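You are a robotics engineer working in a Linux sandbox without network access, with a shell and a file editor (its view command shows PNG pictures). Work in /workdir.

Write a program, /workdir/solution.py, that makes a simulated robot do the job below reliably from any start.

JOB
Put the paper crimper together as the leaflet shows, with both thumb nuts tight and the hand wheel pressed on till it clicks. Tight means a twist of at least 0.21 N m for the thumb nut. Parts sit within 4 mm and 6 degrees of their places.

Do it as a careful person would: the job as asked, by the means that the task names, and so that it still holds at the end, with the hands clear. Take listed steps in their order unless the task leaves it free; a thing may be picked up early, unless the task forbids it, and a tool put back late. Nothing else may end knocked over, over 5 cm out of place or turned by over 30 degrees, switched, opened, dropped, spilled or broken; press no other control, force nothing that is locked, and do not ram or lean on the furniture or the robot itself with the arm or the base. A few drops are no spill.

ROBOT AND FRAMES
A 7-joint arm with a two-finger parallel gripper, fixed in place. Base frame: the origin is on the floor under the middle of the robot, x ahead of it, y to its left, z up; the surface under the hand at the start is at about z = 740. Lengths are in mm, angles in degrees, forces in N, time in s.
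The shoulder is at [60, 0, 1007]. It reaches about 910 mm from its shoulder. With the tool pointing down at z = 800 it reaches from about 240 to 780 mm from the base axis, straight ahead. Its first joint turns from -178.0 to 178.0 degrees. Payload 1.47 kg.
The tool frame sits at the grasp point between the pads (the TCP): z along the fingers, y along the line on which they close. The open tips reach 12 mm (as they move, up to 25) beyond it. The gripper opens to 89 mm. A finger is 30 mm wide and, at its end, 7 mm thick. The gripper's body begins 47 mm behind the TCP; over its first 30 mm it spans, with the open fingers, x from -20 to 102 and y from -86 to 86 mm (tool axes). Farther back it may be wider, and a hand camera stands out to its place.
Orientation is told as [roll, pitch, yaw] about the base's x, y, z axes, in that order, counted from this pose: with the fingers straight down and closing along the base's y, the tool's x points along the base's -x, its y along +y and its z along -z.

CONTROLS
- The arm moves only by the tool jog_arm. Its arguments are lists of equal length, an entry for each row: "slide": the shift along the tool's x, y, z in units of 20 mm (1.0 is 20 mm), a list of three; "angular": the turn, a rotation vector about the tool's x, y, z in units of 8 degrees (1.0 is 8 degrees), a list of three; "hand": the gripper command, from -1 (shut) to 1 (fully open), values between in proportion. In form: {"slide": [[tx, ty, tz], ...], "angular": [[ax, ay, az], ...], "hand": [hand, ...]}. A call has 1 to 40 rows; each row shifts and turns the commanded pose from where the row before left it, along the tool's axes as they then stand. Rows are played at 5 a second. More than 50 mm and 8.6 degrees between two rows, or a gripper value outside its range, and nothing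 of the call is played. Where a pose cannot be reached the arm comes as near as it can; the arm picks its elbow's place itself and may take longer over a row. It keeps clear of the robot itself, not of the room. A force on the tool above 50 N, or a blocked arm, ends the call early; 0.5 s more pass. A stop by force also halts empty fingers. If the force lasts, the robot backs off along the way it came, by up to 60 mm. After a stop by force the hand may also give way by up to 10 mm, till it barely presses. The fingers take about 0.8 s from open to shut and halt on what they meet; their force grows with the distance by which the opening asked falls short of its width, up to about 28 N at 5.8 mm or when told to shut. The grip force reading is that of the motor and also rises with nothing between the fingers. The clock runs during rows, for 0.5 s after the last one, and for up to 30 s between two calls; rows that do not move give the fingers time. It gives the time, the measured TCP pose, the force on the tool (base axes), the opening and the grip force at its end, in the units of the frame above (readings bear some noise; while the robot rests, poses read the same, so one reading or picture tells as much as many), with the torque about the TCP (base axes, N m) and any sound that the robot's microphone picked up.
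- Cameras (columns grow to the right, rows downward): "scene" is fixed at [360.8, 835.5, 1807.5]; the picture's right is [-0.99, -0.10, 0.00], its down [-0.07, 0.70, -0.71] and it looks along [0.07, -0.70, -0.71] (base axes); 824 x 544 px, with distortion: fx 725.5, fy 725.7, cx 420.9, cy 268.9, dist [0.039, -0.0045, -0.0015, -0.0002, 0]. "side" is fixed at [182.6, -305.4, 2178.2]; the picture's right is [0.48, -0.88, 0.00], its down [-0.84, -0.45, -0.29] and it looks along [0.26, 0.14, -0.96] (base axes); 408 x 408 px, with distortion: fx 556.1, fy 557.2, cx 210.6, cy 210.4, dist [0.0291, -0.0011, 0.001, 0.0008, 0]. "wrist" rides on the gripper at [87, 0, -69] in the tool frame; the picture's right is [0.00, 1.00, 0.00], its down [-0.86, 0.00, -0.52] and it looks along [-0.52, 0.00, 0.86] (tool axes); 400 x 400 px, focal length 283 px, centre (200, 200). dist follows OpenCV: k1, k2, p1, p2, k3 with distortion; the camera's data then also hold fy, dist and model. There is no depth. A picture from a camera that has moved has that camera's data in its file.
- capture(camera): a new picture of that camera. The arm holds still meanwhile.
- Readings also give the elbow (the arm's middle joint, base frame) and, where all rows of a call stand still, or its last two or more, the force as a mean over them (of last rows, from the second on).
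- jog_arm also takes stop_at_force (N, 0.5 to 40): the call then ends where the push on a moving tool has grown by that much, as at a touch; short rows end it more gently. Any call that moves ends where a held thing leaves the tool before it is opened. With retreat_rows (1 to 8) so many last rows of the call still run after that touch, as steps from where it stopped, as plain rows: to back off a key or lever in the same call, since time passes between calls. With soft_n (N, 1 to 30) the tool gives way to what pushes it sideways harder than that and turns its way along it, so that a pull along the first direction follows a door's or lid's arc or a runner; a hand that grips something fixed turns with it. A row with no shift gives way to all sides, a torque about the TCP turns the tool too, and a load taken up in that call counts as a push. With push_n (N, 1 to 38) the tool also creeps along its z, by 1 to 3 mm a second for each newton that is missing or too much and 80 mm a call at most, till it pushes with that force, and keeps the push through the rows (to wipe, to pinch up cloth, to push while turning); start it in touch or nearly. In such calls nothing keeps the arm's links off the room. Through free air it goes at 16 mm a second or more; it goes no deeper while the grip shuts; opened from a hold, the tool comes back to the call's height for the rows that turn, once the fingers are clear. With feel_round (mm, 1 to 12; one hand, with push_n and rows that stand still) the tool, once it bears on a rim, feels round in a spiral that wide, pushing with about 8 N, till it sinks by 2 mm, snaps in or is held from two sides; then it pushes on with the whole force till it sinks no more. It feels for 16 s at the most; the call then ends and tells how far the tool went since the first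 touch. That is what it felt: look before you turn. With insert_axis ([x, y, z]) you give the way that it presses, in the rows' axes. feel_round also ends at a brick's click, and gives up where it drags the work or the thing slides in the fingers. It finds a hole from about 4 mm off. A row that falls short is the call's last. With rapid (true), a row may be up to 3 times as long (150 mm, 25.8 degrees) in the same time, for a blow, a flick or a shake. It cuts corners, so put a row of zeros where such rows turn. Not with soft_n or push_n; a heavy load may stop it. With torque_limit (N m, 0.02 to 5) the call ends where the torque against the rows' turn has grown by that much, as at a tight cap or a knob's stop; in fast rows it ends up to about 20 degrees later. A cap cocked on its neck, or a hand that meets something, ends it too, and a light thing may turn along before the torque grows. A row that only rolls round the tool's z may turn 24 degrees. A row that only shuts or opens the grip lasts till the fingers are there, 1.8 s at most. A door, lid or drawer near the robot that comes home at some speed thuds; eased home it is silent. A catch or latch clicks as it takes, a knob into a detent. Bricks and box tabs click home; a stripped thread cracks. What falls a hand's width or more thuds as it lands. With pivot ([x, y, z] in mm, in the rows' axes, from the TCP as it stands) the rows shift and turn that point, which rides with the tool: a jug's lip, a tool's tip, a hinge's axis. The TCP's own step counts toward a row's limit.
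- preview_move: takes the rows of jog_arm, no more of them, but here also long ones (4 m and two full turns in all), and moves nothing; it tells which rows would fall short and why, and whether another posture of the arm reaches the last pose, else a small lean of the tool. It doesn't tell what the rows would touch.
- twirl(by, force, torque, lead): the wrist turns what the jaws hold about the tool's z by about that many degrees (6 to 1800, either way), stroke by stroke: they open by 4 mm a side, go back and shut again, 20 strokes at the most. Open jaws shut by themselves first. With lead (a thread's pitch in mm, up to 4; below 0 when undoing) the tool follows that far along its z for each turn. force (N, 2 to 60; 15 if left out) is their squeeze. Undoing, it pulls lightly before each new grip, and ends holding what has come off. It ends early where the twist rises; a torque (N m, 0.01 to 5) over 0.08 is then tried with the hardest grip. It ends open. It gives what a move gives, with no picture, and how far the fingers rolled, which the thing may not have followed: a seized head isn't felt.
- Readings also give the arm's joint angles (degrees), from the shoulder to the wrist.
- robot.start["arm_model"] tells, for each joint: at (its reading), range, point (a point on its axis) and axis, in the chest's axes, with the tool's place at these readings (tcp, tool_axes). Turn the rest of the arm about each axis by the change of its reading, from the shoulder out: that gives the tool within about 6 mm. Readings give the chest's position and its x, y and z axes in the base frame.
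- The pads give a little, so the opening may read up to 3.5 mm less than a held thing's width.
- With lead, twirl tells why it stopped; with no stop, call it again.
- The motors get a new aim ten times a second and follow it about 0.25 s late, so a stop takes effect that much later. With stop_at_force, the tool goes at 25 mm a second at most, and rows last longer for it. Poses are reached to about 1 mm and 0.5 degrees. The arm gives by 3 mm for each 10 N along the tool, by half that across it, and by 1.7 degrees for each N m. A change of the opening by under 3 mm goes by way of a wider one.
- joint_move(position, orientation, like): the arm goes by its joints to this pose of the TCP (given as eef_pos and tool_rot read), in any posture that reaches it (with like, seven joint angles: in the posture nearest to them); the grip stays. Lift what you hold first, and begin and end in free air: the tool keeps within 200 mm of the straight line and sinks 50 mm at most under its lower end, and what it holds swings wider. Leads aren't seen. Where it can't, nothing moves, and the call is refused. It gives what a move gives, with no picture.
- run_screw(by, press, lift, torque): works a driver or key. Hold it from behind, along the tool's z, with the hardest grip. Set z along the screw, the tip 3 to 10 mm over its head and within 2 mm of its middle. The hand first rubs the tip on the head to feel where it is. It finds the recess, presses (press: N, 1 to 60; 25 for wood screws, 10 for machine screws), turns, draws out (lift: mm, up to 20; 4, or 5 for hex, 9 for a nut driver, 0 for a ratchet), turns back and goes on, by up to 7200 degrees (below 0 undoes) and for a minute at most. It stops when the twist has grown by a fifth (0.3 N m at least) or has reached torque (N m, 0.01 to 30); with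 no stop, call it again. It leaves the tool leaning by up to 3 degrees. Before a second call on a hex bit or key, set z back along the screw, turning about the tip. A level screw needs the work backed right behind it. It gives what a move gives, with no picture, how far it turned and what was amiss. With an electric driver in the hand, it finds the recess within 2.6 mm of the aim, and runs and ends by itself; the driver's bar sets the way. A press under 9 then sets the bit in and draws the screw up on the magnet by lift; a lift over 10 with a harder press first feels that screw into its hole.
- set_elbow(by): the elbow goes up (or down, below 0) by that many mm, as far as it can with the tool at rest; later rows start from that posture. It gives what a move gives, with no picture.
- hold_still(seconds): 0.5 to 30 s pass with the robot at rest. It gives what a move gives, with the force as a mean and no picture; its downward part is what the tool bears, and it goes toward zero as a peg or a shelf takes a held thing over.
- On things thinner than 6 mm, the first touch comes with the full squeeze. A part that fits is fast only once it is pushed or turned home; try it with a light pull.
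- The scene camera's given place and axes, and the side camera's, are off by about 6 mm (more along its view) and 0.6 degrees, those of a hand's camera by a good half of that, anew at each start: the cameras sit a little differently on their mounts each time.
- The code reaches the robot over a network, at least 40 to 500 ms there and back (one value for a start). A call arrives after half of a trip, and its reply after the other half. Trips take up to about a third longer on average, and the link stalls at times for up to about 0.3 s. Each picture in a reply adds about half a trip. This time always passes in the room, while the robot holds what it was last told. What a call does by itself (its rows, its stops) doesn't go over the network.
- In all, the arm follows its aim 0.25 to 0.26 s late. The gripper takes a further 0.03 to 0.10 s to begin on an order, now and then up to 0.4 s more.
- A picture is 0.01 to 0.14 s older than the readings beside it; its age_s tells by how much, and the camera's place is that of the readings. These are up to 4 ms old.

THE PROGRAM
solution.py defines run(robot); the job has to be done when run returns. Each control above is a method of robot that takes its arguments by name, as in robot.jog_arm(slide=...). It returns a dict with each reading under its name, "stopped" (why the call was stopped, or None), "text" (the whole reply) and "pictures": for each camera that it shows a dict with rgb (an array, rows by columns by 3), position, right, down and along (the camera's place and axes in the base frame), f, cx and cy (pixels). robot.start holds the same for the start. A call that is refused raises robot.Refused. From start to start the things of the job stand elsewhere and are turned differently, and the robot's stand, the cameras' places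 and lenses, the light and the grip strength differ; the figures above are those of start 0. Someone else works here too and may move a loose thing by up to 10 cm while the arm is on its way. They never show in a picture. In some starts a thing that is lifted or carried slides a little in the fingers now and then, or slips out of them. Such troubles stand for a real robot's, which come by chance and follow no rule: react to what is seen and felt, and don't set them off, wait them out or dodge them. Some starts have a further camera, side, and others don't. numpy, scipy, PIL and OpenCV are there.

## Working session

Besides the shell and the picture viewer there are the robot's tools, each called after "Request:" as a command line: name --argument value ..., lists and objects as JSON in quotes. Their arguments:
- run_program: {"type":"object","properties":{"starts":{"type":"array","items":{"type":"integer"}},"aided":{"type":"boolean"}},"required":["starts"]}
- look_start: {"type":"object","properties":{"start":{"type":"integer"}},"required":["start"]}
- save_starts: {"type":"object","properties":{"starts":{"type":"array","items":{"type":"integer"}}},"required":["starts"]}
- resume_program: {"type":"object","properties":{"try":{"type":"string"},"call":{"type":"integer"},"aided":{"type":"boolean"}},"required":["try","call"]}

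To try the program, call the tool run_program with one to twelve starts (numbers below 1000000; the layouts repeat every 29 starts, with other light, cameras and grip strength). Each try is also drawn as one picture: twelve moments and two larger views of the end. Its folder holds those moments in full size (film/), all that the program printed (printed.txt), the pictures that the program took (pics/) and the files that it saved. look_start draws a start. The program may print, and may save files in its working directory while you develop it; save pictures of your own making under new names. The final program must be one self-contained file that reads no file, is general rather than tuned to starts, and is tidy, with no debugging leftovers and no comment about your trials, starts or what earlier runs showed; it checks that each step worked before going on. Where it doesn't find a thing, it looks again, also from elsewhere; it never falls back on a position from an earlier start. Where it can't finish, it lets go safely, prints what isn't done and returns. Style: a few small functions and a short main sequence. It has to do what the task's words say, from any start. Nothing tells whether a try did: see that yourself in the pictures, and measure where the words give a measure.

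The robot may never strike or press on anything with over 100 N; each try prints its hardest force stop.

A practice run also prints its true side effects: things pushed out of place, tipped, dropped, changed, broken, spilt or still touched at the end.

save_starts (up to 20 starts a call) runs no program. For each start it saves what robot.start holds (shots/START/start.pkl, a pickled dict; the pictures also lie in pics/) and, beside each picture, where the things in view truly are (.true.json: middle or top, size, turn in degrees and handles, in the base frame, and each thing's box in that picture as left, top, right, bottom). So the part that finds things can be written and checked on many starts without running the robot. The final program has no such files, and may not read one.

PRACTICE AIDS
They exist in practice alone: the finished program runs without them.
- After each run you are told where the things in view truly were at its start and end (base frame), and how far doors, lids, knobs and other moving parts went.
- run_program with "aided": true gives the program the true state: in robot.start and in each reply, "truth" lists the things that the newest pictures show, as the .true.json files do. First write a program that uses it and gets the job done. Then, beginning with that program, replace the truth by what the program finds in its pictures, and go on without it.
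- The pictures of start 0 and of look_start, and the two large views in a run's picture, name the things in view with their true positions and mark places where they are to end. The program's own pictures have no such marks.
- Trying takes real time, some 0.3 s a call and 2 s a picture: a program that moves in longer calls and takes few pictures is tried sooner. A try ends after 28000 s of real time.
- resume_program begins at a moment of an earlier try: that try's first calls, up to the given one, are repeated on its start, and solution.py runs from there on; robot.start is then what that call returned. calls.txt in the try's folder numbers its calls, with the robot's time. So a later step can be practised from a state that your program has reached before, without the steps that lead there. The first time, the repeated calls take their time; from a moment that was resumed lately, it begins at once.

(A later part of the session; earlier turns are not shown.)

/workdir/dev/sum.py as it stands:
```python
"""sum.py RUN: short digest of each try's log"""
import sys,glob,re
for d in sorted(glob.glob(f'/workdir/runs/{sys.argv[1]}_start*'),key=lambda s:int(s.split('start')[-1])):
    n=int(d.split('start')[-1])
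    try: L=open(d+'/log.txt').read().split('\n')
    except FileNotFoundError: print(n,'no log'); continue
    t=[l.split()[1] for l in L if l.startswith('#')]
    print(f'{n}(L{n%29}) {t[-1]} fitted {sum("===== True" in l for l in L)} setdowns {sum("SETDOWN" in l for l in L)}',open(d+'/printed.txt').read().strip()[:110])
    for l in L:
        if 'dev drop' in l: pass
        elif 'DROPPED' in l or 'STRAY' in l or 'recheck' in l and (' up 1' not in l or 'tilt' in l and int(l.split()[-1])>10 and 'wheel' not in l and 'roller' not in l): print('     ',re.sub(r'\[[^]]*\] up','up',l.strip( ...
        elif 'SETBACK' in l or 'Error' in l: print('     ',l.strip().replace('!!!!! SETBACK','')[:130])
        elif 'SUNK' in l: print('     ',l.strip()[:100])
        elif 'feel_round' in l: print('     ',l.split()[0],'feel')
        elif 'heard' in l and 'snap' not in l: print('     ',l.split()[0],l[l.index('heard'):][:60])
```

Request:
run_program --starts '[169,170,171,172,173,192,195,196,197]' --aided true

```text
start 169: the program ran to its end; ended at 627 s after 364 calls; force stops 0; side effects: none; picture: runs/017_start169/film.png
truly, at the start (base frame, mm): bearing block middle [699.0, 49.0, 754.0], turned 137.0 degrees; bearing block middle [417.0, 131.0, 754.0], turned -88.0 degrees; bearing block middle [696.0, 134.0, 754.0], turned 47.0 degrees; bearing block middle [762.0, 198.0, 754.0], turned 67.0 degrees; drive roller middle [527.0, 141.0, 761.0], turned 174.0 degrees; top roller middle [591.0, 144.0, 761.0], turned 174.0 degrees; paper guide middle [718.0, -188.0, 748.0], turned 77.0 degrees; paper guide middle [494.0, -205.0, 748.0], turned 152.0 degrees; bridge plate middle [555.0, -353.0, 750.0], turned -54.0 degrees; thumb nut middle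 [635.0, -193.0, 747.0], turned 17.0 degrees; thumb nut middle [458.0, -62.0, 747.0], turned 26.0 degrees; hand wheel middle [672.0, -363.0, 758.0], turned 78.0 degrees
truly, at the end (base frame, mm): bearing block middle [618.0, -111.0, 772.0], turned 90.0 degrees; bearing block middle [618.0, -10.0, 772.0], turned -89.0 degrees; bearing block middle [618.0, -10.0, 800.0], turned 90.0 degrees; bearing block middle [618.0, -110.0, 800.0], turned 90.0 degrees; drive roller middle [618.0, -70.0, 780.0], turned 180.0 degrees; top roller middle [617.0, -60.0, 808.0], turned 180.0 degrees; paper guide middle [575.0, -60.0, 792.0], turned 90.0 degrees; paper guide middle [661.0, -60.0, 792.0], turned 90.0 degrees; bridge plate middle [530.0, -383.0, 753.0], turned -58.0 degrees; thumb nut middle [635.0, -193.0, 747.0], turned 17.0 degrees; thumb nut middle [458.0, -62.0, 747.0], turned 26.0 degrees; hand wheel middle [672.0, -363.0, 758.0], turned 78.0 degrees; roller rest middle [559.0, 147.0, 751.0], turned -96.0 degrees; black straw middle [473.0, 313.0, 745.0], turned -91.0 degrees
Stopped: the hand cannot get at the bridge plate. Not done: bridge plate, thumb nut, thumb nut, hand wheel

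start 170: the program ran to its end; ended at 747 s after 270 calls; force stops 0; side effects: none; picture: runs/017_start170/film.png
truly, at the start (base frame, mm): bearing block middle [745.0, 105.0, 754.0], turned -41.0 degrees; bearing block middle [513.0, 229.0, 754.0], turned -92.0 degrees; bearing block middle [499.0, 179.0, 754.0], turned -27.0 degrees; bearing block middle [723.0, 62.0, 754.0], turned -79.0 degrees; drive roller middle [572.0, 350.0, 761.0], turned 167.0 degrees; top roller middle [637.0, 346.0, 761.0], turned 167.0 degrees; paper guide middle [778.0, -191.0, 748.0], turned 110.0 degrees; paper guide middle [469.0, 77.0, 748.0], turned 93.0 degrees; bridge plate middle [574.0, -7.0, 750.0], turned -36.0 degrees; thumb nut middle [544.0, -184.0, 747.0], turned -93.0 degrees; thumb nut middle [742.0, 235.0, 747.0], turned -145.0 degrees; hand wheel middle [680.0, -159.0, 758.0], turned 92.0 degrees
truly, at the end (base frame, mm): bearing block middle [619.0, 191.0, 800.0], turned 90.0 degrees; bearing block middle [619.0, 90.0, 772.0], turned -90.0 degrees; bearing block middle [619.0, 190.0, 772.0], turned -90.0 degrees; bearing block middle [591.0, 128.0, 790.0], turned -8.0 degrees; drive roller middle [619.0, 130.0, 780.0], turned -180.0 degrees; top roller middle [637.0, 346.0, 761.0], turned 167.0 degrees; paper guide middle [778.0, -191.0, 748.0], turned 110.0 degrees; paper guide middle [469.0, 77.0, 748.0], turned 93.0 degrees; bridge plate middle [574.0, -7.0, 750.0], turned -36.0 degrees; thumb nut middle [544.0, -184.0, 747.0], turned -93.0 degrees; thumb nut middle [742.0, 235.0, 747.0], turned -145.0 degrees; hand wheel middle [680.0, -159.0, 758.0], turned 92.0 degrees
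Stopped: the hand cannot get at the bearing block. Not done: bearing block, top roller, paper guide, paper guide, bridge plate, thumb nut, thumb nut, hand wheel

start 171: the program ran to its end; ended at 866 s after 343 calls; force stops 0; side effects: none; picture: runs/017_start171/film.png
truly, at the start (base frame, mm): bearing block middle [752.0, 169.0, 754.0], turned -97.0 degrees; bearing block middle [730.0, 20.0, 754.0], turned 49.0 degrees; bearing block middle [548.0, -87.0, 754.0], turned -81.0 degrees; bearing block middle [701.0, 294.0, 754.0], turned -123.0 degrees; drive roller middle [401.0, 193.0, 761.0], turned 180.0 degrees; top roller middle [465.0, 202.0, 761.0], turned 180.0 degrees; paper guide middle [741.0, 81.0, 748.0], turned 88.0 degrees; paper guide middle [352.0, -100.0, 748.0], turned 143.0 degrees; bridge plate middle [671.0, -121.0, 750.0], turned 142.0 degrees; thumb nut middle [866.0, -224.0, 747.0], turned 15.0 degrees; thumb nut middle [450.0, -17.0, 747.0], turned 6.0 degrees; hand wheel middle [617.0, -252.0, 758.0], turned 130.0 degrees; roller rest middle [432.0, 202.0, 751.0], turned -90.0 degrees
truly, at the end (base frame, mm): bearing block middle [618.0, -10.0, 800.0], turned 90.0 degrees; bearing block middle [618.0, -10.0, 772.0], turned 90.0 degrees; bearing block middle [618.0, 91.0, 772.0], turned -90.0 degrees; bearing block middle [618.0, 91.0, 800.0], turned -90.0 degrees; drive roller middle [618.0, 28.0, 780.0], turned -180.0 degrees; top roller middle [618.0, 40.0, 808.0], turned 0.0 degrees; paper guide middle [576.0, 40.0, 792.0], turned 90.0 degrees; paper guide middle [661.0, 40.0, 792.0], turned 90.0 degrees; bridge plate middle [618.0, 39.0, 825.0], turned 90.0 degrees; thumb nut middle [639.0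, -10.0, 842.0], turned -149.0 degrees; thumb nut middle [597.0, 90.0, 842.0], turned -21.0 degrees; hand wheel middle [618.0, -42.0, 780.0], turned 180.0 degrees; roller rest middle [433.0, 203.0, 751.0], turned -91.0 degrees
The paper crimper is put together.

start 172: the program ran to its end; ended at 802 s after 373 calls; force stops 0; side effects: none; picture: runs/017_start172/film.png
truly, at the start (base frame, mm): bearing block middle [511.0, 27.0, 754.0], turned -65.0 degrees; bearing block middle [528.0, -225.0, 754.0], turned -25.0 degrees; bearing block middle [741.0, 8.0, 754.0], turned -94.0 degrees; bearing block middle [380.0, 88.0, 754.0], turned 142.0 degrees; drive roller middle [600.0, 103.0, 761.0], turned 155.0 degrees; top roller middle [663.0, 85.0, 761.0], turned 155.0 degrees; paper guide middle [584.0, -477.0, 748.0], turned -121.0 degrees; paper guide middle [610.0, -250.0, 748.0], turned 111.0 degrees; bridge plate middle [397.0, -144.0, 750.0], turned 114.0 degrees; thumb nut middle [675.0, -14.0, 747.0], turned -140.0 degrees; thumb nut middle [662.0, -431.0, 747.0], turned -155.0 degrees; hand wheel middle [745.0, -300.0, 758.0], turned 92.0 degrees; black straw middle [473.0, 263.0, 745.0], turned -91.0 degrees; black straw middle [520.0, 271.0, 745.0], turned -88.0 degrees; blue straw middle [567.0, 265.0, 745.0], turned -91.0 degrees; wooden bead middle [470.0, 368.0, 747.0], turned 0.0 degrees
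truly, at the end (base frame, mm): bearing block middle [618.0, -160.0, 772.0], turned -90.0 degrees; bearing block middle [619.0, -59.0, 800.0], turned 90.0 degrees; bearing block middle [619.0, -160.0, 800.0], turned -90.0 degrees; bearing block middle [618.0, -59.0, 772.0], turned 90.0 degrees; drive roller middle [618.0, -122.0, 780.0], turned -180.0 degrees; top roller middle [619.0, -109.0, 808.0], turned 0.0 degrees; paper guide middle [576.0, -110.0, 792.0], turned -90.0 degrees; paper guide middle [662.0, -110.0, 792.0], turned -90.0 degrees; bridge plate middle [618.0, -111.0, 825.0], turned 90.0 degrees; thumb nut middle [597.0, -60.0, 842.0], turned -168.0 degrees; thumb nut middle [639.0, -160.0, 842.0], turned -166.0 degrees; hand wheel middle [618.0, -192.0, 780.0], turned 179.0 degrees; roller rest middle [633.0, 99.0, 751.0], turned -115.0 degrees; black straw middle [473.0, 263.0, 745.0], turned -91.0 degrees; black straw middle [520.0, 271.0, 745.0], turned -88.0 degrees; blue straw middle [567.0, 265.0, 745.0], turned -91.0 degrees
The paper crimper is put together.

start 173: the program ran to its end; ended at 1078 s after 484 calls; force stops 0; side effects: none; picture: runs/017_start173/film.png
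truly, at the start (base frame, mm): bearing block middle [463.0, -90.0, 754.0], turned -84.0 degrees; bearing block middle [678.0, -7.0, 754.0], turned -174.0 degrees; bearing block middle [731.0, -261.0, 754.0], turned -141.0 degrees; bearing block middle [362.0, -58.0, 754.0], turned 148.0 degrees; drive roller middle [540.0, 86.0, 761.0], turned 178.0 degrees; top roller middle [604.0, 94.0, 761.0], turned 178.0 degrees; paper guide middle [461.0, -13.0, 748.0], turned 157.0 degrees; paper guide middle [405.0, -293.0, 748.0], turned 71.0 degrees; bridge plate middle [422.0, -176.0, 750.0], turned 21.0 degrees; thumb nut middle [790.0, -441.0, 747.0], turned 110.0 degrees; thumb nut middle [716.0, -114.0, 747.0], turned -1.0 degrees; hand wheel middle [595.0, -243.0, 758.0], turned 105.0 degrees; black straw middle [473.0, 263.0, 745.0], turned -91.0 degrees; black straw middle [520.0, 271.0, 745.0], turned -88.0 degrees; wooden bead middle [470.0, 368.0, 747.0], turned 0.0 degrees; blue straw middle [567.0, 265.0, 745.0], turned -91.0 degrees
truly, at the end (base frame, mm): bearing block middle [618.0, -160.0, 772.0], turned -90.0 degrees; bearing block middle [617.0, -59.0, 800.0], turned -90.0 degrees; bearing block middle [619.0, -160.0, 800.0], turned -90.0 degrees; bearing block middle [618.0, -59.0, 772.0], turned 90.0 degrees; drive roller middle [618.0, -121.0, 780.0], turned -180.0 degrees; top roller middle [618.0, -109.0, 808.0], turned -180.0 degrees; paper guide middle [661.0, -109.0, 792.0], turned 90.0 degrees; paper guide middle [575.0, -110.0, 792.0], turned 90.0 degrees; bridge plate middle [618.0, -110.0, 825.0], turned 90.0 degrees; thumb nut middle [639.0, -160.0, 842.0], turned 108.0 degrees; thumb nut middle [597.0, -60.0, 842.0], turned -140.0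 degrees; hand wheel middle [618.0, -191.0, 780.0], turned 1.0 degrees; roller rest middle [575.0, 107.0, 751.0], turned -125.0 degrees; black straw middle [473.0, 263.0, 745.0], turned -91.0 degrees; black straw middle [520.0, 271.0, 745.0], turned -88.0 degrees; blue straw middle [567.0, 265.0, 745.0], turned -91.0 degrees
The paper crimper is put together.

start 192: the program ran to its end; ended at 831 s after 346 calls; force stops 0; side effects: none; picture: runs/017_start192/film.png
truly, at the start (base frame, mm): bearing block middle [481.0, -219.0, 754.0], turned 151.0 degrees; bearing block middle [572.0, 18.0, 754.0], turned 31.0 degrees; bearing block middle [779.0, 141.0, 754.0], turned -66.0 degrees; bearing block middle [656.0, 93.0, 754.0], turned -92.0 degrees; drive roller middle [442.0, -52.0, 761.0], turned -174.0 degrees; top roller middle [505.0, -36.0, 761.0], turned -174.0 degrees; paper guide middle [673.0, 33.0, 748.0], turned 37.0 degrees; paper guide middle [657.0, -339.0, 748.0], turned 119.0 degrees; bridge plate middle [462.0, -351.0, 750.0], turned -173.0 degrees; thumb nut middle [542.0, -439.0, 747.0], turned -154.0 degrees; thumb nut middle [677.0, -442.0, 747.0], turned 148.0 degrees; hand wheel middle [743.0, -369.0, 758.0], turned 63.0 degrees; roller rest middle [472.0, -39.0, 751.0], turned -84.0 degrees; black straw middle [473.0, 213.0, 745.0], turned -91.0 degrees; black straw middle [520.0, 221.0, 745.0], turned -88.0 degrees; blue straw middle [567.0, 215.0, 745.0], turned -91.0 degrees
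truly, at the end (base frame, mm): bearing block middle [618.0, -109.0, 772.0], turned 90.0 degrees; bearing block middle [618.0, -210.0, 772.0], turned 90.0 degrees; bearing block middle [618.0, -210.0, 800.0], turned 90.0 degrees; bearing block middle [618.0, -109.0, 800.0], turned -90.0 degrees; drive roller middle [618.0, -172.0, 780.0], turned 180.0 degrees; top roller middle [618.0, -160.0, 808.0], turned -180.0 degrees; paper guide middle [661.0, -160.0, 792.0], turned 90.0 degrees; paper guide middle [576.0, -160.0, 792.0], turned 90.0 degrees; bridge plate middle [617.0, -160.0, 825.0], turned 90.0 degrees; thumb nut middle [597.0, -110.0, 842.0], turned -169.0 degrees; thumb nut middle [639.0, -210.0, 842.0], turned 134.0 degrees; hand wheel middle [618.0, -242.0, 780.0], turned 1.0 degrees; roller rest middle [473.0, -39.0, 751.0], turned -85.0 degrees; black straw middle [473.0, 213.0, 745.0], turned -91.0 degrees; black straw middle [520.0, 221.0, 745.0], turned -88.0 degrees; blue straw middle [567.0, 215.0, 745.0], turned -91.0 degrees
The paper crimper is put together.

start 195: the program ran to its end; ended at 117 s after 71 calls; force stops 20, the hardest at 70 N; side effects: none; picture: runs/017_start195/film.png
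truly, at the start (base frame, mm): bearing block middle [778.0, 69.0, 754.0], turned -155.0 degrees; bearing block middle [619.0, 59.0, 754.0], turned -102.0 degrees; bearing block middle [619.0, -47.0, 754.0], turned 34.0 degrees; bearing block middle [675.0, 70.0, 754.0], turned -125.0 degrees; drive roller middle [483.0, -20.0, 761.0], turned -148.0 degrees; top roller middle [532.0, 22.0, 761.0], turned -148.0 degrees; paper guide middle [422.0, -148.0, 748.0], turned 109.0 degrees; paper guide middle [634.0, -345.0, 748.0], turned 58.0 degrees; bridge plate middle [494.0, -372.0, 750.0], turned -147.0 degrees; thumb nut middle [499.0, -248.0, 747.0], turned 16.0 degrees; thumb nut middle [752.0, -506.0, 747.0], turned -103.0 degrees; hand wheel middle [719.0, -428.0, 758.0], turned 99.0 degrees; black straw middle [473.0, 213.0, 745.0], turned -91.0 degrees; roller rest middle [504.0, 5.0, 751.0], turned -58.0 degrees; black straw middle [520.0, 221.0, 745.0], turned -88.0 degrees; blue straw middle [567.0, 215.0, 745.0], turned -91.0 degrees
truly, at the end (base frame, mm): bearing block middle [778.0, 69.0, 754.0], turned -155.0 degrees; bearing block middle [619.0, 59.0, 754.0], turned -102.0 degrees; bearing block middle [618.0, -110.0, 772.0], turned -88.0 degrees; bearing block middle [675.0, 70.0, 754.0], turned -125.0 degrees; drive roller middle [483.0, -20.0, 761.0], turned -148.0 degrees; top roller middle [532.0, 22.0, 761.0], turned -148.0 degrees; paper guide middle [422.0, -148.0, 748.0], turned 109.0 degrees; paper guide middle [634.0, -345.0, 748.0], turned 58.0 degrees; bridge plate middle [494.0, -372.0, 750.0], turned -147.0 degrees; thumb nut middle [499.0, -248.0, 747.0], turned 16.0 degrees; thumb nut middle [752.0, -506.0, 747.0], turned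 -103.0 degrees; hand wheel middle [719.0, -428.0, 758.0], turned 99.0 degrees; roller rest middle [504.0, 5.0, 751.0], turned -58.0 degrees; leaflet middle [858.0, -182.0, 873.0], turned -89.0 degrees; teal straw middle [614.0, 211.0, 745.0], turned -90.0 degrees; blue straw middle [567.0, 215.0, 745.0], turned -91.0 degrees
Stopped: the force on the tool passed its limit at 54 N (the readings are from after the stop); the commanded pose is now the measured one. Not done: bearing block, bearing block, drive roller, bearing block, bearing block, top roller, paper guide, paper guide, bridge plate, thumb nut, thumb nut, hand wheel

start 196: the program ran to its end; ended at 861 s after 400 calls; force stops 0; side effects: none; picture: runs/017_start196/film.png
truly, at the start (base frame, mm): bearing block middle [519.0, -110.0, 754.0], turned -63.0 degrees; bearing block middle [576.0, -102.0, 754.0], turned 41.0 degrees; bearing block middle [584.0, -210.0, 754.0], turned 123.0 degrees; bearing block middle [419.0, -41.0, 754.0], turned 151.0 degrees; drive roller middle [610.0, 58.0, 761.0], turned 166.0 degrees; top roller middle [674.0, 52.0, 761.0], turned 166.0 degrees; paper guide middle [605.0, -327.0, 748.0], turned -44.0 degrees; paper guide middle [772.0, -476.0, 748.0], turned -57.0 degrees; bridge plate middle [653.0, -428.0, 750.0], turned -166.0 degrees; thumb nut middle [680.0, -268.0, 747.0], turned -58.0 degrees; thumb nut middle [498.0, -239.0, 747.0], turned -103.0 degrees; hand wheel middle [884.0, -291.0, 758.0], turned 128.0 degrees; black straw middle [523.0, 263.0, 745.0], turned -91.0 degrees
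truly, at the end (base frame, mm): bearing block middle [668.0, -160.0, 772.0], turned -90.0 degrees; bearing block middle [669.0, -59.0, 800.0], turned -90.0 degrees; bearing block middle [668.0, -160.0, 800.0], turned -90.0 degrees; bearing block middle [668.0, -59.0, 772.0], turned 90.0 degrees; drive roller middle [669.0, -121.0, 780.0], turned -180.0 degrees; top roller middle [668.0, -109.0, 808.0], turned -180.0 degrees; paper guide middle [711.0, -110.0, 792.0], turned -90.0 degrees; paper guide middle [626.0, -110.0, 792.0], turned -90.0 degrees; bridge plate middle [668.0, -110.0, 825.0], turned -90.0 degrees; thumb nut middle [689.0, -160.0, 842.0], turned -97.0 degrees; thumb nut middle [647.0, -60.0, 842.0], turned -140.0 degrees; hand wheel middle [669.0, -192.0, 780.0], turned 1.0 degrees; roller rest middle [643.0, 60.0, 751.0], turned -104.0 degrees; black straw middle [523.0, 263.0, 745.0], turned -91.0 degrees; black straw middle [570.0, 271.0, 745.0], turned -88.0 degrees; blue straw middle [617.0, 265.0, 745.0], turned -91.0 degrees
The paper crimper is put together.

start 197: the program ran to its end; ended at 993 s after 409 calls; force stops 0; side effects: none; picture: runs/017_start197/film.png
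truly, at the start (base frame, mm): bearing block middle [539.0, -35.0, 754.0], turned 46.0 degrees; bearing block middle [625.0, -148.0, 754.0], turned -57.0 degrees; bearing block middle [774.0, -108.0, 754.0], turned -164.0 degrees; bearing block middle [479.0, 0.0, 754.0], turned 160.0 degrees; drive roller middle [593.0, 179.0, 761.0], turned 158.0 degrees; top roller middle [656.0, 163.0, 761.0], turned 158.0 degrees; paper guide middle [717.0, -176.0, 748.0], turned 130.0 degrees; paper guide middle [603.0, -294.0, 748.0], turned 100.0 degrees; bridge plate middle [476.0, -162.0, 750.0], turned 74.0 degrees; thumb nut middle [678.0, -332.0, 747.0], turned 12.0 degrees; thumb nut middle [765.0, -42.0, 747.0], turned 4.0 degrees; hand wheel middle [794.0, -210.0, 758.0], turned 106.0 degrees
truly, at the end (base frame, mm): bearing block middle [668.0, -60.0, 772.0], turned 89.0 degrees; bearing block middle [668.0, 40.0, 800.0], turned 90.0 degrees; bearing block middle [669.0, -60.0, 800.0], turned 90.0 degrees; bearing block middle [668.0, 40.0, 772.0], turned 90.0 degrees; drive roller middle [668.0, -20.0, 780.0], turned -180.0 degrees; top roller middle [669.0, -10.0, 808.0], turned 0.0 degrees; paper guide middle [625.0, -10.0, 792.0], turned 90.0 degrees; paper guide middle [711.0, -10.0, 792.0], turned 90.0 degrees; bridge plate middle [668.0, -10.0, 825.0], turned -90.0 degrees; thumb nut middle [647.0, 40.0, 842.0], turned -16.0 degrees; thumb nut middle [765.0, -42.0, 747.0], turned 4.0 degrees; hand wheel middle [794.0, -210.0, 758.0], turned 106.0 degrees; roller rest middle [627.0, 176.0, 751.0], turned -112.0 degrees
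Stopped: the thumb nut is no longer there. Not done: thumb nut, hand wheel
```

```bash
cd /workdir; python dev/sum.py 017 | cut -c1-170 | awk '!s[$0]++' | head -90; grep -n -m1 -B22 -A6 "passed its limit" runs/017_start195/log.txt | cut -c1-260
```

```text
169(L24) t627 fitted 8 setdowns 2 Stopped: the hand cannot get at the bridge plate. Not done: bridge plate, thumb nut, thumb nut, hand wheel
      @95  the bearing block has slid in the fingers
      @248  the held thing left the tool; the commanded pose is now the measured one
      @257  the arm has no clear way
      @263 find_stray STRAY bridge plate spot [ -88. -325.   10.] -> up 0.87 s0.87 TRUE err [ 0.7  0.4 -0.2] tilt 30
      @263  the hand cannot get at the bridge plate
      @276  the hand cannot get at the bridge plate
      @289  the hand cannot get at the bridge plate
      @301  the hand cannot get at the bridge plate
      @313  the hand cannot get at the bridge plate
      @325  the hand cannot get at the bridge plate
      @337  the hand cannot get at the bridge plate
      @349  the hand cannot get at the bridge plate
      @362  the hand cannot get at the bridge plate
170(L25) t747 fitted 4 setdowns 0 Stopped: the hand cannot get at the bearing block. Not done: bearing block, top roller, paper guide, paper gui
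      @99  the bearing block has slid in the fingers
      @100  the part has slipped out
      @115 find_stray STRAY bearing block spot [-31. -10.  50.] -> up 0.08 s0.70 TRUE err [-0.2 -0.1 -0.4] tilt 86
      @137  the hand cannot get at the bearing block
      @152  the hand cannot get at the bearing block
      @165  the hand cannot get at the bearing block
      @175  the arm has no clear way
      @178  the hand cannot get at the bearing block
      @190  the arm has no clear way
      @193  the hand cannot get at the bearing block
      @205  the arm has no clear way
      @208  the hand cannot get at the bearing block
      @220  the arm has no clear way
      @223  the hand cannot get at the bearing block
      @235  the arm has no clear way
      @238  the hand cannot get at the bearing block
      @250  the arm has no clear way
      @253  the hand cannot get at the bearing block
      @268  the hand cannot get at the bearing block
171(L26) t866 fitted 12 setdowns 2 The paper crimper is put together.
172(L27) t802 fitted 12 setdowns 5 The paper crimper is put together.
173(L28) t1078 fitted 12 setdowns 4 The paper crimper is put together.
      @26  the fingers missed the bearing block
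      @151  the held thing left the tool; the commanded pose is now the measured one
      @156  the arm has no clear way
      @201  the fingers missed the top roller
      @246  the part has slipped out
      @251  the arm has no clear way
      @258 find_stray STRAY paper guide spot [-86. 158.   6.] -> up 0.93 s0.47 TRUE err [-193.1  100.7  -68. ] tilt 
      @294  the held thing left the tool; the commanded pose is now the measured one
      @308 find_stray STRAY paper guide spot [-53.   5.   6.] -> up 0.97 s0.78 TRUE err [-0.3  0.   0.2] tilt 14
      @314 recheck True paper guide up 1 TRUE err [-1.2 -0.2  0.2] tilt 14
192(L18) t830 fitted 12 setdowns 3 The paper crimper is put together.
195(L21) t117 fitted 0 setdowns 0 Stopped: the force on the tool passed its limit at 54 N (the readings are from after the stop); the commanded 
      #39 feel
      @39  the bearing block does not go in
      @42  the force on the tool passed its limit at 52 N (the readings are from after the stop); the commanded pose is now the measured
      @45  the force on the tool passed its limit at 53 N (the readings are from after the stop); the commanded pose is now the measured
      @48  the force on the tool passed its limit at 66 N (the readings are from after the stop); the commanded pose is now the measured
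      @51  the force on the tool passed its limit at 66 N (the readings are from after the stop); the commanded pose is now the measured
      @54  the force on the tool passed its limit at 50 N (the readings are from after the stop); the commanded pose is now the measured
      @57  the force on the tool passed its limit at 50 N (the readings are from after the stop); the commanded pose is now the measured
      @61  the force on the tool passed its limit at 69 N (the readings are from after the stop); the commanded pose is now the measured
      @65  the force on the tool passed its limit at 55 N (the readings are from after the stop); the commanded pose is now the measured
      @68  the force on the tool passed its limit at 54 N (the readings are from after the stop); the commanded pose is now the measured
      @71  the force on the tool passed its limit at 70 N (the readings are from after the stop); the commanded pose is now the measured
196(L22) t861 fitted 12 setdowns 4 The paper crimper is put together.
      @152  the top roller has slid in the fingers
197(L23) t993 fitted 10 setdowns 1 Stopped: the thumb nut is no longer there. Not done: thumb nut, hand wheel
      @264  the thumb nut is no longer there
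      @271  the arm has no clear way
      @281  the thumb nut is no longer there
      @288  the arm has no clear way
      @297  the thumb nut is no longer there
      @301  the arm has no clear way
      @308  the arm has no clear way
      @311  the thumb nut is no longer there
      @315  the arm has no clear way
      @322  the arm has no clear way
      @325  the thumb nut is no longer there
      @332  the arm has no clear way
      @343  the thumb nut is no longer there
      @350  the arm has no clear way
      @361  the thumb nut is no longer there
      @368  the arm has no clear way
      @372  the arm has no clear way
      @376  the thumb nut is no longer there
      @383  the arm has no clear way
      @387  the arm has no clear way
      @391  the thumb nut is no longer there
      @398  the arm has no clear way
      @402  the arm has no clear way
      @406  the thumb nut is no longer there
19-#21 t39 joint err [-0.   0.4 -0.7] -> [619.1, -46.4, 833.3] [-0.2, 0.1, -56.3] F[-0.8, 0.0, 0.4] w32.2 
20-   @22 recheck True bearing block [620.1 -47.7 740.   -0.    0.  124.3] up 1 TRUE err [-1.1  0.7  0. ] tilt 0
21-#23 t42 joint err [ 0.1 -0.6  0.3] -> [620.2, -48.3, 819.3] [-0.1, 0.0, -55.8] F[-0.3, 0.4, 0.3] w32.2 
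22-#24 t44 jog_a 10x[ 0.  -0.  38.5] w32 {'stop_at_force': 5} -> [620.1, -47.7, 780.3] [-0.1, 0.0, -55.8] F[0.0, 0.2, 0.4] w32.2 
23-#25 t45 joint err [ 0.  -0.5  0.1] -> [620.1, -48.2, 779.1] [-0.1, 0.0, -55.9] F[-0.2, -0.1, -0.1] w32.2 
24-#26 t46 jog_a 1x[0. 0. 0.] w0  -> [620.0, -47.9, 779.1] [-0.1, 0.0, -55.8] F[0.3, -0.3, -0.4] w18.3 
25-   @27 note_hold True bearing block [ 0.25  0.07 25.1 ] s0.59 TRUE [ 1.3 -0.3 24.7] tilt 0
26-#28 t48 jog_a 4x[ -0.   0. -55.] w0  -> [620.1, -47.7, 833.9] [-0.1, 0.0, -55.8] F[0.3, 0.4, -1.4] w18.3 
27-   @28 fetch ----- holds bearing block
28-#29 t49 joint err [-0.2  0.2  0.3] -> [619.9, -47.5, 907.4] [-0.1, 0.0, -55.8] F[-0.1, 0.1, 0.0] w18.3 
29-#30 t51 joint err [ 0.2 -0.3  0.3] -> [620.0, -78.6, 907.7] [-0.2, 0.0, -117.6] F[0.2, 0.3, -0.4] w18.3 
30-#31 t53 joint err [-0.3 -0.3 -0.4] -> [617.2, -109.9, 906.7] [-0.2, -0.1, -179.9] F[-0.3, 0.3, -1.0] w18.3 
31-   @32 check_hold [ 0.25  0.07 25.1 ] TRUE [ 1.   0.3 24.9] tilt 0
32-#33 t55 joint err [-0.1 -0.2 -0.6] -> [617.4, -109.8, 873.5] [-0.2, -0.1, -179.8] F[-0.1, 1.5, -1.4] w18.3 
33-#34 t56 joint err [ 0.4 -0.  -0. ] -> [617.9, -109.6, 868.1] [-0.2, -0.1, -179.8] F[0.4, 0.4, -1.3] w18.3 
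34-   @35 check_hold [ 0.25  0.07 25.1 ] TRUE [ 1.4  0.5 25.2] tilt 0
35-#36 t57 joint err [ 0.7 -0.1  0.3] -> [618.2, -109.7, 863.4] [-0.2, -0.1, -179.8] F[0.2, 0.6, -0.8] w18.3 
36-#37 t61 jog_a 16x[-0.   0.  60.5] w0 {'stop_at_force': 6} -> [619.0, -110.2, 811.1] [-0.1, 0.0, -180.0] F[4.0, -1.7, -0.9] w12.0 stopped in row 16: the force on the tool changed by as much as was asked 
37-#38 t62 jog_a 1x[ 0. -0. -3.] w0  -> [619.0, -110.2, 811.1] [-0.1, 0.0, -180.0] F[5.9, -1.5, -6.3] w12.0 
38-#39 t79 jog_a 3x[0. 0. 0.] w0 {'push_n': 8, 'feel_round': 4} -> [618.6, -110.0, 811.2] [0.6, 1.4, -179.4] F[6.2, -7.5, 6.2] w12.2 the tool went since the first touch: [-0.4, 0.3, 0.1] 
39-   @39 !!!!! SETBACK the bearing block does not go in
40-#40 t80 jog_a 1x[0. 0. 0.] w0  -> [618.5, -110.0, 811.2] [0.6, 1.5, -179.5] F[4.7, -7.7, 5.3] w12.2 
41:#41 t81 jog_a 9x[  2.1   0.9 -88.8] w0  -> [617.3, -109.7, 812.5] [0.6, 1.5, -179.9] F[2.4, -2.0, -2.7] w12.1 stops so far: 1, the hardest at 57 N stopped in row 4: the force on the tool passed its limit at 57 N (the readings are from after the stop) 
42-#42 t83 joint err [-36.5 -79.1 -21.7] -> [618.3, -109.7, 812.4] [0.7, -0.7, 179.4] F[-1.3, -3.2, 0.4] w12.4 stops so far: 2, the hardest at 57 N stopped: the force on the tool passed its limit at 52 N (the readings are from after the stop) 
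43-   @42 !!!!! SETBACK the force on the tool passed its limit at 52 N (the readings are from after the stop); the commanded pose is now the measured one
44-#43 t84 jog_a 1x[0. 0. 0.] w0  -> [618.3, -109.7, 812.4] [0.6, -0.7, 179.4] F[0.5, -2.7, -0.4] w12.4 stops so far: 2, the hardest at 57 N 
45-#44 t85 jog_a 9x[ -1.1   1.1 -87.6] w0  -> [617.3, -109.9, 814.2] [0.3, -0.9, 179.9] F[4.1, -1.3, -2.9] w11.9 stops so far: 3, the hardest at 57 N stopped in row 5: the force on the tool passed its limit at 55 N (the readings are from after the stop) 
46-#45 t86 joint err [-37.1 -79.1 -20.2] -> [617.7, -109.7, 813.9] [0.6, -2.3, 179.4] F[-0.2, -2.7, 0.4] w12.2 stops so far: 4, the hardest at 57 N stopped: the force on the tool passed its limit at 53 N (the readings are from after the stop) 
47-   @45 !!!!! SETBACK the force on the tool passed its limit at 53 N (the readings are from after the stop); the commanded pose is now the measured one
```

```bash
cd /workdir && s(){ awk -v a=$2 -v b=$3 '{n=$1; gsub(/[#@]/,"",n); if (n+0>=a && n+0<=b) print}' runs/$1/log.txt | cut -c1-${4:-210} | sed 's/the commanded pose is now the measured one//; s/ \+/ /g'; }; declare -f s > dev/s.sh; s 017_start169 236 252; echo; s 017_start170 86 103
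```

```text
#236 t386 joint err [0.6 0.3 0.1] -> [638.3, -59.8, 890.1] [-0.2, 0.0, 179.9] F[-0.2, -0.4, 0.2] w65.1 
 @237 sits_in True paper guide [-0.33 0.33 0.18 1.03 0.85 -0.98] s0.61
 @237 carry_out ===== True paper guide
 @237 choose_grip bridge plate [ 554.8 -353.5 740. 0. 0. 125.6] of 12 -> (array([ 554.8, -353.5, 769.2, 0. , 0. , 125.6]), 58, 14)
#238 t388 jog_a 1x[0. 0. 0.] w72 -> [637.5, -60.0, 889.8] [-0.2, 0.1, 179.8] F[0.1, 0.6, 0.5] w72.3 
#239 t390 joint err [-0.8 -0.4 -0.6] -> [554.0, -353.9, 889.2] [0.0, -0.1, 125.7] F[0.5, -0.5, -0.1] w72.3 
#240 t391 joint err [-0.2 0.3 0.1] -> [554.6, -353.2, 824.3] [-0.1, -0.2, 125.7] F[0.1, -0.9, 0.1] w72.3 
 @241 recheck True bridge plate [ 554.3 -353.3 740. 0. -0. 125.8] up 1 TRUE err [ 0.7 0.3 -0. ] tilt 0
#242 t394 joint err [-0. -0.6 0.2] -> [554.3, -353.9, 809.4] [-0.1, -0.1, 125.7] F[0.6, -0.5, 0.3] w72.3 
#243 t397 jog_a 10x[ 0. -0. 38.5] w72 {'stop_at_force': 5} -> [554.0, -353.1, 770.0] [-0.1, -0.1, 125.7] F[-0.5, -0.6, -0.2] w72.3 
#244 t398 joint err [-0.2 0.1 0.4] -> [554.1, -353.2, 769.6] [-0.1, -0.1, 125.7] F[-0.2, 0.1, 0.6] w72.3 
#245 t400 jog_a 1x[0. 0. 0.] w0 -> [554.2, -353.3, 769.7] [-0.1, -0.1, 125.7] F[-0.2, 0.0, 2.3] w58.1 
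 @246 note_hold True bridge plate [ 0.05 0.3 19.7 ] s0.90 TRUE [-0.3 -0.3 19.7] tilt 0
#247 t402 jog_a 4x[ -0. 0. -55.] w0 -> [553.5, -353.0, 824.4] [-0.1, -0.2, 125.7] F[-0.6, -0.8, -2.9] w58.1 
 @247 fetch ----- holds bridge plate
#248 t404 joint err [ 0.3 0.1 -0.2] -> [553.8, -352.9, 897.5] [-0.1, -0.1, 125.8] F[0.5, 0.5, -0.5] w0.1 stopped: the held thing left the tool 
 @248 !!!!! SETBACK the held thing left the tool; 
#249 t406 jog_a 1x[0. 0. 0.] w0 -> [553.7, -352.9, 897.4] [-0.1, -0.2, 125.8] F[0.0, 1.4, -0.1] w0.1 
#250 t407 jog_a 1x[-0.1 0.1 -2.5] w0 -> [553.6, -352.7, 899.8] [-0.1, -0.1, 125.8] F[0.0, 0.7, -0.5] w0.1 
#251 t408 jog_a 1x[0. 0. 0.] w89 -> [553.5, -352.6, 899.8] [-0.1, -0.1, 125.8] F[0.4, -0.5, -0.2] w88.5 
#252 t411 joint err [-0.4 0.3 -0.1] -> [514.8, -352.6, 995.9] [0.0, 31.3, -179.9] F[0.3, 0.8, 0.0] w88.5 

 @86 sits_in True drive roller [-1.24 -0.03 0.8 -0.04 0.63 -0.14] s0.72
 @86 carry_out ===== True drive roller
 @86 choose_grip bearing block [722.6 62.3 740. -0. -0. 10.9] of 4 -> (array([ 722.6, 62.3, 779. , 0. , 0. , -169.1]), 18, 3.1)
#87 t130 jog_a 1x[0. 0. 0.] w32 -> [617.8, 110.7, 889.7] [-0.1, 0.1, 89.9] F[-0.1, 0.6, -0.6] w31.9 
#88 t132 joint err [-0.3 -0.2 -0.4] -> [675.8, 90.0, 892.1] [0.1, 0.0, 140.5] F[-0.9, 0.5, 0.3] w31.9 
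#89 t134 joint err [-0.1 -0.2 0. ] -> [722.5, 62.1, 889.7] [0.1, -0.1, -169.0] F[0.1, 0.1, -0.2] w31.9 
#90 t134 joint err [ 0.2 -0.1 1.1] -> [722.8, 62.2, 835.1] [0.1, 0.0, -169.1] F[-0.3, -0.3, -0.5] w31.9 
 @91 recheck True bearing block [722.8 62.3 740. 0. 0. 10.6] up 1 TRUE err [ 0.2 -0.3 0. ] tilt 0
#92 t137 joint err [ 0.6 -0. 0.6] -> [723.4, 62.3, 819.6] [0.1, 0.0, -169.1] F[-0.1, 0.1, -0.6] w31.9 
#93 t139 jog_a 10x[ 0. 0. 38.5] w32 {'stop_at_force': 5} -> [723.1, 61.8, 781.1] [0.1, -0.1, -169.1] F[-0.4, 0.1, -0.3] w31.9 
#94 t140 joint err [ 0.3 -0.4 0.3] -> [723.1, 61.9, 779.3] [0.1, -0.1, -169.1] F[-0.2, 0.6, 0.1] w31.9 
#95 t141 jog_a 1x[0. 0. 0.] w0 -> [723.1, 62.0, 779.4] [0.1, -0.1, -169.6] F[0.4, 0.5, -0.6] w18.6 
 @96 note_hold True bearing block [-0.8 -0.01 25.4 ] s0.72 TRUE [ 0.3 0.4 24.9] tilt 0
#97 t143 jog_a 4x[ -0. -0. -55.] w0 -> [723.0, 62.3, 834.5] [0.1, -0.1, -169.6] F[0.5, 0.2, -1.4] w18.6 
 @97 fetch ----- holds bearing block
#98 t144 joint err [-0.3 -0.3 0.5] -> [618.4, 190.3, 907.9] [0.2, 0.3, 179.9] F[-0.2, -0.5, -0.5] w0.2 
 @99 !!!!! SETBACK the bearing block has slid in the fingers
#100 t145 jog_a 1x[0. 0. 0.] w0 -> [618.4, 190.3, 907.8] [0.1, 0.2, 179.9] F[-0.4, -0.8, -0.1] w0.2 stopped in row 1: the held thing left the tool 
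 @100 !!!!! SETBACK the part has slipped out
#101 t146 jog_a 1x[0. 0. 0.] w0 -> [618.4, 190.2, 907.8] [0.1, 0.2, 179.9] F[0.5, 1.0, 0.4] w0.2 
#102 t147 jog_a 1x[0. 0.1 0. ] w0 -> [618.5, 190.2, 907.8] [0.1, 0.2, 179.9] F[0.0, 0.0, -0.6] w0.2 
#103 t148 jog_a 1x[0. 0. 0.] w89 -> [618.5, 190.2, 907.8] [0.1, 0.2, 179.9] F[0.2, -0.3, -0.8] w88.9 
```

```bash
cd /workdir && . dev/s.sh; s 017_start173 20 27; echo; s 017_start173 143 152;echo; s 017_start173 195 202; echo; s 017_start173 238 247; echo;  s 017_start173 284 295
```

```text
#20 t38 joint err [ 0.1 -0. 0.2] -> [361.3, -57.3, 834.2] [0.3, -0.2, -121.8] F[0.2, 0.8, -0.1] w32.3 
 @21 recheck True bearing block [361.9 -57.6 740. 0. 0. 57.8] up 1 TRUE err [ 0.1 -0.4 0. ] tilt 0
#22 t40 joint err [-0.1 0.1 -0.5] -> [361.8, -57.5, 818.5] [-0.2, -0.2, -122.3] F[0.1, 0.3, -0.1] w32.3 
#23 t43 jog_a 10x[ 0. 0. 38.5] w32 {'stop_at_force': 5} -> [362.0, -58.5, 781.4] [-0.2, -0.1, -122.3] F[-0.9, -0.8, 0.7] w32.3 
#24 t44 joint err [-0.1 -0.1 0. ] -> [361.8, -57.7, 779.0] [-0.1, -0.1, -122.2] F[1.2, -0.6, 0.8] w32.3 
#25 t45 jog_a 1x[0. 0. 0.] w0 -> [361.6, -57.8, 778.9] [-0.2, -0.1, -122.2] F[-0.2, 0.1, -0.9] w0.0 
#26 t46 jog_a 1x[0. 0. 0.] w32 -> [361.7, -57.8, 778.9] [-0.2, -0.1, -122.2] F[0.3, -0.4, 0.5] w32.1 
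 @26 !!!!! SETBACK the fingers missed the bearing block
#27 t50 jog_a 13x[ -0.3 -0.1 -121. ] w32 -> [360.9, -57.2, 900.3] [0.0, -0.1, -122.2] F[0.6, -0.4, -0.2] w32.1 

#143 t215 joint err [-0.4 0.1 -0.4] -> [679.6, -260.6, 833.6] [0.0, 0.1, 119.8] F[0.1, 0.0, 0.3] w32.9 
 @144 recheck True bearing block [ 679.4 -261.8 740. -0. -0. 120.3] up 1 TRUE err [ 0.6 -0.2 0. ] tilt 0
#145 t217 joint err [ 0.3 -0.3 1. ] -> [679.7, -262.1, 820.0] [-0.1, 0.2, 120.2] F[0.8, 0.2, 0.4] w32.9 
#146 t220 jog_a 10x[ 0. 0. 38.5] w32 {'stop_at_force': 5} -> [679.7, -261.9, 780.5] [0.0, 0.2, 120.3] F[0.4, -0.9, -0.1] w32.9 
#147 t221 joint err [ 0.2 -0.2 0.6] -> [679.6, -262.0, 779.6] [0.0, 0.2, 120.3] F[-0.3, 0.3, 0.4] w32.9 
#148 t222 jog_a 1x[0. 0. 0.] w0 -> [679.6, -261.9, 779.6] [0.0, 0.2, 120.3] F[0.3, 0.0, 1.0] w18.4 
 @149 note_hold True bearing block [ 0.17 0.13 25.6 ] s0.66 TRUE [ 0.5 -0.2 25.4] tilt 0
#150 t224 jog_a 4x[ -0. -0. -55.] w0 -> [679.9, -261.8, 834.6] [0.0, 0.2, 120.2] F[-0.2, 1.1, -0.1] w0.0 
 @150 fetch ----- holds bearing block
#151 t225 joint err [ -0.1 0.2 -73.2] -> [679.8, -261.6, 834.4] [0.0, 0.2, 120.3] F[0.4, 0.0, 0.1] w0.0 stopped: the held thing left the tool 
 @151 !!!!! SETBACK the held thing left the tool; 
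#152 t226 jog_a 1x[0. 0. 0.] w0 -> [679.9, -261.6, 834.9] [0.0, 0.2, 120.3] F[-0.2, 0.2, -0.7] w0.0 

#195 t303 joint err [0.3 0.1 0.1] -> [600.9, 93.8, 816.8] [0.0, -0.2, -124.2] F[0.8, -0.6, 0.6] w85.8 
 @196 recheck True top roller [599.8 92.6 739.8 -0. -0. 87.1] up 1 TRUE err [4.2 1.4 7.2] tilt 90
#197 t305 joint err [ 0.4 -0.4 -0. ] -> [601.3, 93.8, 801.7] [-0.1, -0.2, -124.7] F[0.1, 0.7, 0.0] w85.8 
#198 t307 jog_a 10x[-0. -0. 38.5] w86 {'stop_at_force': 5} -> [601.2, 94.2, 763.7] [0.0, -0.1, -124.7] F[-0.2, -0.3, -0.4] w85.8 
#199 t308 joint err [0.1 0.1 0.5] -> [601.0, 94.3, 762.2] [-0.1, -0.2, -124.7] F[0.3, -0.2, 0.2] w85.8 
#200 t310 jog_a 1x[0. 0. 0.] w0 -> [604.1, 94.3, 770.1] [0.1, 0.2, -124.9] F[0.8, -0.6, 11.2] w26.8 
#201 t312 jog_a 1x[0. 0. 0.] w86 -> [603.7, 94.2, 770.0] [0.0, 0.1, -124.9] F[0.4, 0.0, -0.2] w85.9 
 @201 !!!!! SETBACK the fingers missed the top roller
#202 t316 jog_a 14x[ 1.6 2.3 -138.3] w86 -> [605.1, 93.8, 900.5] [0.0, 0.1, -124.9] F[0.2, -0.4, -0.6] w85.9 

#238 t365 joint err [0.2 0.6 1. ] -> [463.1, -7.4, 891.3] [-0.1, -0.2, -112.5] F[0.1, -0.2, 0.1] w69.9 
#239 t366 joint err [ 0.7 -0.1 0.2] -> [463.6, -8.1, 819.3] [-0.1, -0.1, -112.8] F[-0.4, -0.2, -0.5] w69.9 
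 @240 recheck True paper guide [461.1 -12.8 740. 0. 0. 67.1] up 1 TRUE err [-0.1 -0.2 0. ] tilt 0
#241 t368 joint err [-0.2 0. 0.3] -> [462.9, -8.1, 804.4] [0.0, -0.1, -112.8] F[0.0, -0.2, -0.2] w69.9 
#242 t371 jog_a 10x[ 0. 0. 38.5] w70 {'stop_at_force': 5} -> [464.1, -7.7, 765.6] [0.0, -0.1, -112.7] F[0.5, 0.0, -0.1] w69.9 
#243 t372 joint err [-0.2 -0.4 0.2] -> [462.9, -8.5, 764.3] [-0.1, -0.1, -112.8] F[0.0, -0.1, 1.2] w69.9 
#244 t374 jog_a 1x[0. 0. 0.] w0 -> [463.6, -7.7, 764.3] [-0.1, -0.1, -112.8] F[0.2, -0.2, -0.5] w55.9 
 @245 note_hold True paper guide [-5.3 0.12 16.3 ] s0.82 TRUE [-5.5 -0.1 16.5] tilt 0
#246 t376 jog_a 4x[ -0. -0. -55.] w0 -> [463.8, -7.6, 820.1] [-0.1, -0.1, -112.8] F[0.3, 0.2, -1.3] w0.1 stopped in row 4: the held thing left the tool 
 @246 !!!!! SETBACK the part has slipped out
#247 t377 jog_a 1x[0. 0. 0.] w0 -> [463.8, -7.6, 820.1] [-0.1, -0.1, -112.8] F[0.7, -0.5, -0.8] w0.1 

 @284 sits_in True paper guide [ 0.36 0.61 0.65 1.37 1.36 -0.22] s0.81
 @284 carry_out ===== True paper guide
 @284 choose_grip paper guide [ 404.9 -292.4 740. -0. -0. 160.6] of 4 -> (array([ 400.2, -290.8, 764.1, -0. , -0. , 160.6]), 56, 14)
#285 t465 jog_a 1x[0. 0. 0.] w70 -> [638.0, -109.6, 890.4] [0.0, 0.1, 180.0] F[-0.1, 0.2, 0.6] w70.4 
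#286 t467 joint err [ 0.3 -0.2 0.2] -> [400.5, -291.0, 819.3] [-0.1, 0.1, 160.6] F[-0.3, 0.4, -0.5] w70.4 
 @287 recheck True paper guide [ 404.7 -293.1 740. -0. -0. 160.6] up 1 TRUE err [0.3 0.1 0. ] tilt 0
#288 t470 joint err [-0. 0.1 0.4] -> [400.0, -291.4, 804.5] [-0.1, 0.2, 160.6] F[-0.1, -0.5, 0.2] w70.4 
#289 t473 jog_a 10x[ 0. 0. 38.5] w70 {'stop_at_force': 5} -> [400.3, -290.4, 765.8] [-0.1, 0.1, 160.6] F[0.3, 0.5, -0.7] w70.4 
#290 t474 joint err [-0.6 -0. 0.5] -> [399.4, -291.5, 764.6] [-0.1, 0.2, 160.5] F[0.3, 0.6, 0.5] w70.4 
#291 t476 jog_a 1x[0. 0. 0.] w0 -> [399.5, -291.4, 764.0] [-0.1, 0.2, 160.6] F[-0.3, 0.6, 0.0] w55.8 
 @292 note_hold True paper guide [ 5.85 0.24 16. ] s0.67 TRUE [ 6.2 -0.3 16.3] tilt 0
#293 t477 jog_a 4x[ -0. -0. -55.] w0 -> [399.3, -291.2, 819.0] [-0.1, 0.1, 160.5] F[0.2, -0.2, -0.1] w55.8 
 @293 fetch ----- holds paper guide
#294 t479 joint err [0.2 0.9 0.5] -> [569.2, -108.6, 892.5] [0.3, 0.0, -179.9] F[0.8, 0.0, -0.2] w0.2 stopped: the held thing left the tool 
 @294 !!!!! SETBACK the held thing left the tool; 
#295 t480 jog_a 1x[0. 0. 0.] w0 -> [569.2, -108.7, 892.5] [0.3, 0.0, -179.9] F[-0.6, -0.2, 0.4] w0.2 
```

```bash
cd /workdir && . dev/s.sh; s 017_start197 257 283 230 | grep -v "joint err"; s 017_start173 186 196 230 | grep -v "joint err"; cd dev; python rv.py 017_start197 264,281,297 1.4 - o
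```

```text
#257 t522 jog_a 3x[ 0.3 0.4 -25.6] w36 -> [646.6, 40.0, 889.6] [0.8, 0.7, -173.2] F[-0.3, -0.2, -0.1] w36.1 
 @259 sits_in True thumb nut [ 0.29 0.49 -0.07 -0.56 0.39 -0.28] s0.78
 @259 carry_out ===== True thumb nut
 @259 choose_grip thumb nut [764.9 -41.9 740. 0. -0. 21.3] of 24 -> None
 @259 choose_grip thumb nut [764.9 -41.9 740. 0. -0. 21.3] of 2592 -> (array([770.4, -47.7, 767.8, -0. , -0. , 133.3]), 27, 4.2)
#260 t544 jog_a 1x[0. 0. 0.] w34 -> [668.3, 60.2, 890.0] [0.1, 0.1, -90.0] F[0.0, 0.4, -0.3] w34.6 
 @264 recheck False thumb nut [764.9 -41.9 740. 0. -0. 21.3] up 1 TRUE err [ 0.1 -0.1 -0.6] tilt 0
 @264 !!!!! SETBACK the thumb nut is no longer there
#265 t553 jog_a 8x[ 0.4 -0.3 -77.2] w34 -> [768.5, -47.3, 900.8] [-0.2, 0.0, 133.2] F[0.6, -0.2, 0.1] w34.6 
#266 t555 jog_a 1x[0. 0. 0.] w89 -> [768.2, -48.3, 901.5] [-0.2, 0.0, 133.2] F[-0.5, -0.4, -0.4] w88.4 
 @271 !!!!! SETBACK the arm has no clear way
 @271 !!!!! SETBACK the arm has no clear way
 @277 note_parts nut[765 -42]0.89 wheel[ 794 -210]0.71 MISSING []
 @277 sits_in False thumb nut [ 75.91 17.93 -95. 0. 0. 21.27] s0.89
 @277 choose_grip thumb nut [764.9 -41.9 740. 0. -0. 21.3] of 24 -> None
 @277 choose_grip thumb nut [764.9 -41.9 740. 0. -0. 21.3] of 2592 -> (array([770.4, -47.7, 767.8, -0. , -0. , 133.3]), 27, 4.2)
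#278 t593 jog_a 1x[0. 0. 0.] w34 -> [727.0, -81.2, 910.2] [0.0, 0.1, 36.9] F[0.5, -0.4, 0.2] w34.7 
 @281 recheck False thumb nut [764.9 -41.9 740. 0. -0. 21.3] up 1 TRUE err [ 0.1 -0.1 -0.6] tilt 0
 @281 !!!!! SETBACK the thumb nut is no longer there
#282 t602 jog_a 8x[ 0.4 -0.2 -77.2] w34 -> [769.6, -48.3, 901.1] [-0.2, 0.4, 133.3] F[0.3, -0.1, 0.2] w34.7 
#283 t604 jog_a 1x[0. 0. 0.] w89 -> [769.5, -47.9, 901.2] [-0.2, 0.3, 133.3] F[-0.3, -0.5, 1.2] w88.8 
#186 t278 jog_a 1x[0. 0. 0.] w41 -> [617.9, -179.5, 890.1] [0.0, 0.0, 90.0] F[-0.5, 0.4, -0.9] w40.8 
 @190 recheck True top roller [604.9 92. 739.8 -0. 0. 89. ] up 1 TRUE err [-0.9 2. 7.2] tilt 90
 @190 choose_grip top roller [604.9 92. 739.8 -0. 0. 89. ] of 12 -> None
 @190 choose_grip top roller [604.9 92. 739.8 -0. 0. 89. ] of 1296 -> (array([ 606. , 93.7, 761.7, 0. , -0. , -123. ]), 72, 3.7)
#191 t293 jog_a 1x[0. 0. 0.] w86 -> [604.0, 94.8, 832.8] [0.1, -0.1, -92.8] F[-0.6, 0.5, 0.4] w85.8 
 @193 recheck True top roller [599.4 92. 739.8 0. 0. 87.8] up 1 TRUE err [4.6 2. 7.2] tilt 90
 @193 choose_grip top roller [599.4 92. 739.8 0. 0. 87.8] of 12 -> None
 @193 choose_grip top roller [599.4 92. 739.8 0. 0. 87.8] of 1296 -> (array([ 600.6, 93.7, 761.7, 0. , -0. , -124.2]), 72, 3.7)
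#194 t302 jog_a 1x[0. 0. 0.] w86 -> [606.2, 93.6, 817.3] [0.0, -0.1, -122.8] F[-0.1, 0.3, 0.7] w85.8 
 @196 recheck True top roller [599.8 92.6 739.8 -0. -0. 87.1] up 1 TRUE err [4.2 1.4 7.2] tilt 90
```

```bash
cd /workdir/dev && python rv.py 017_start197 264 2 - o && cp ../v/a.png ../v/b.png && python rv.py 017_start173 190 2 - o && python - <<'E'
import cv2,numpy as np
cv2.imwrite('../v/a.png',np.hstack([cv2.imread('../v/b.png'),cv2.imread('../v/a.png')]))
E
```

```text
(no output)
```

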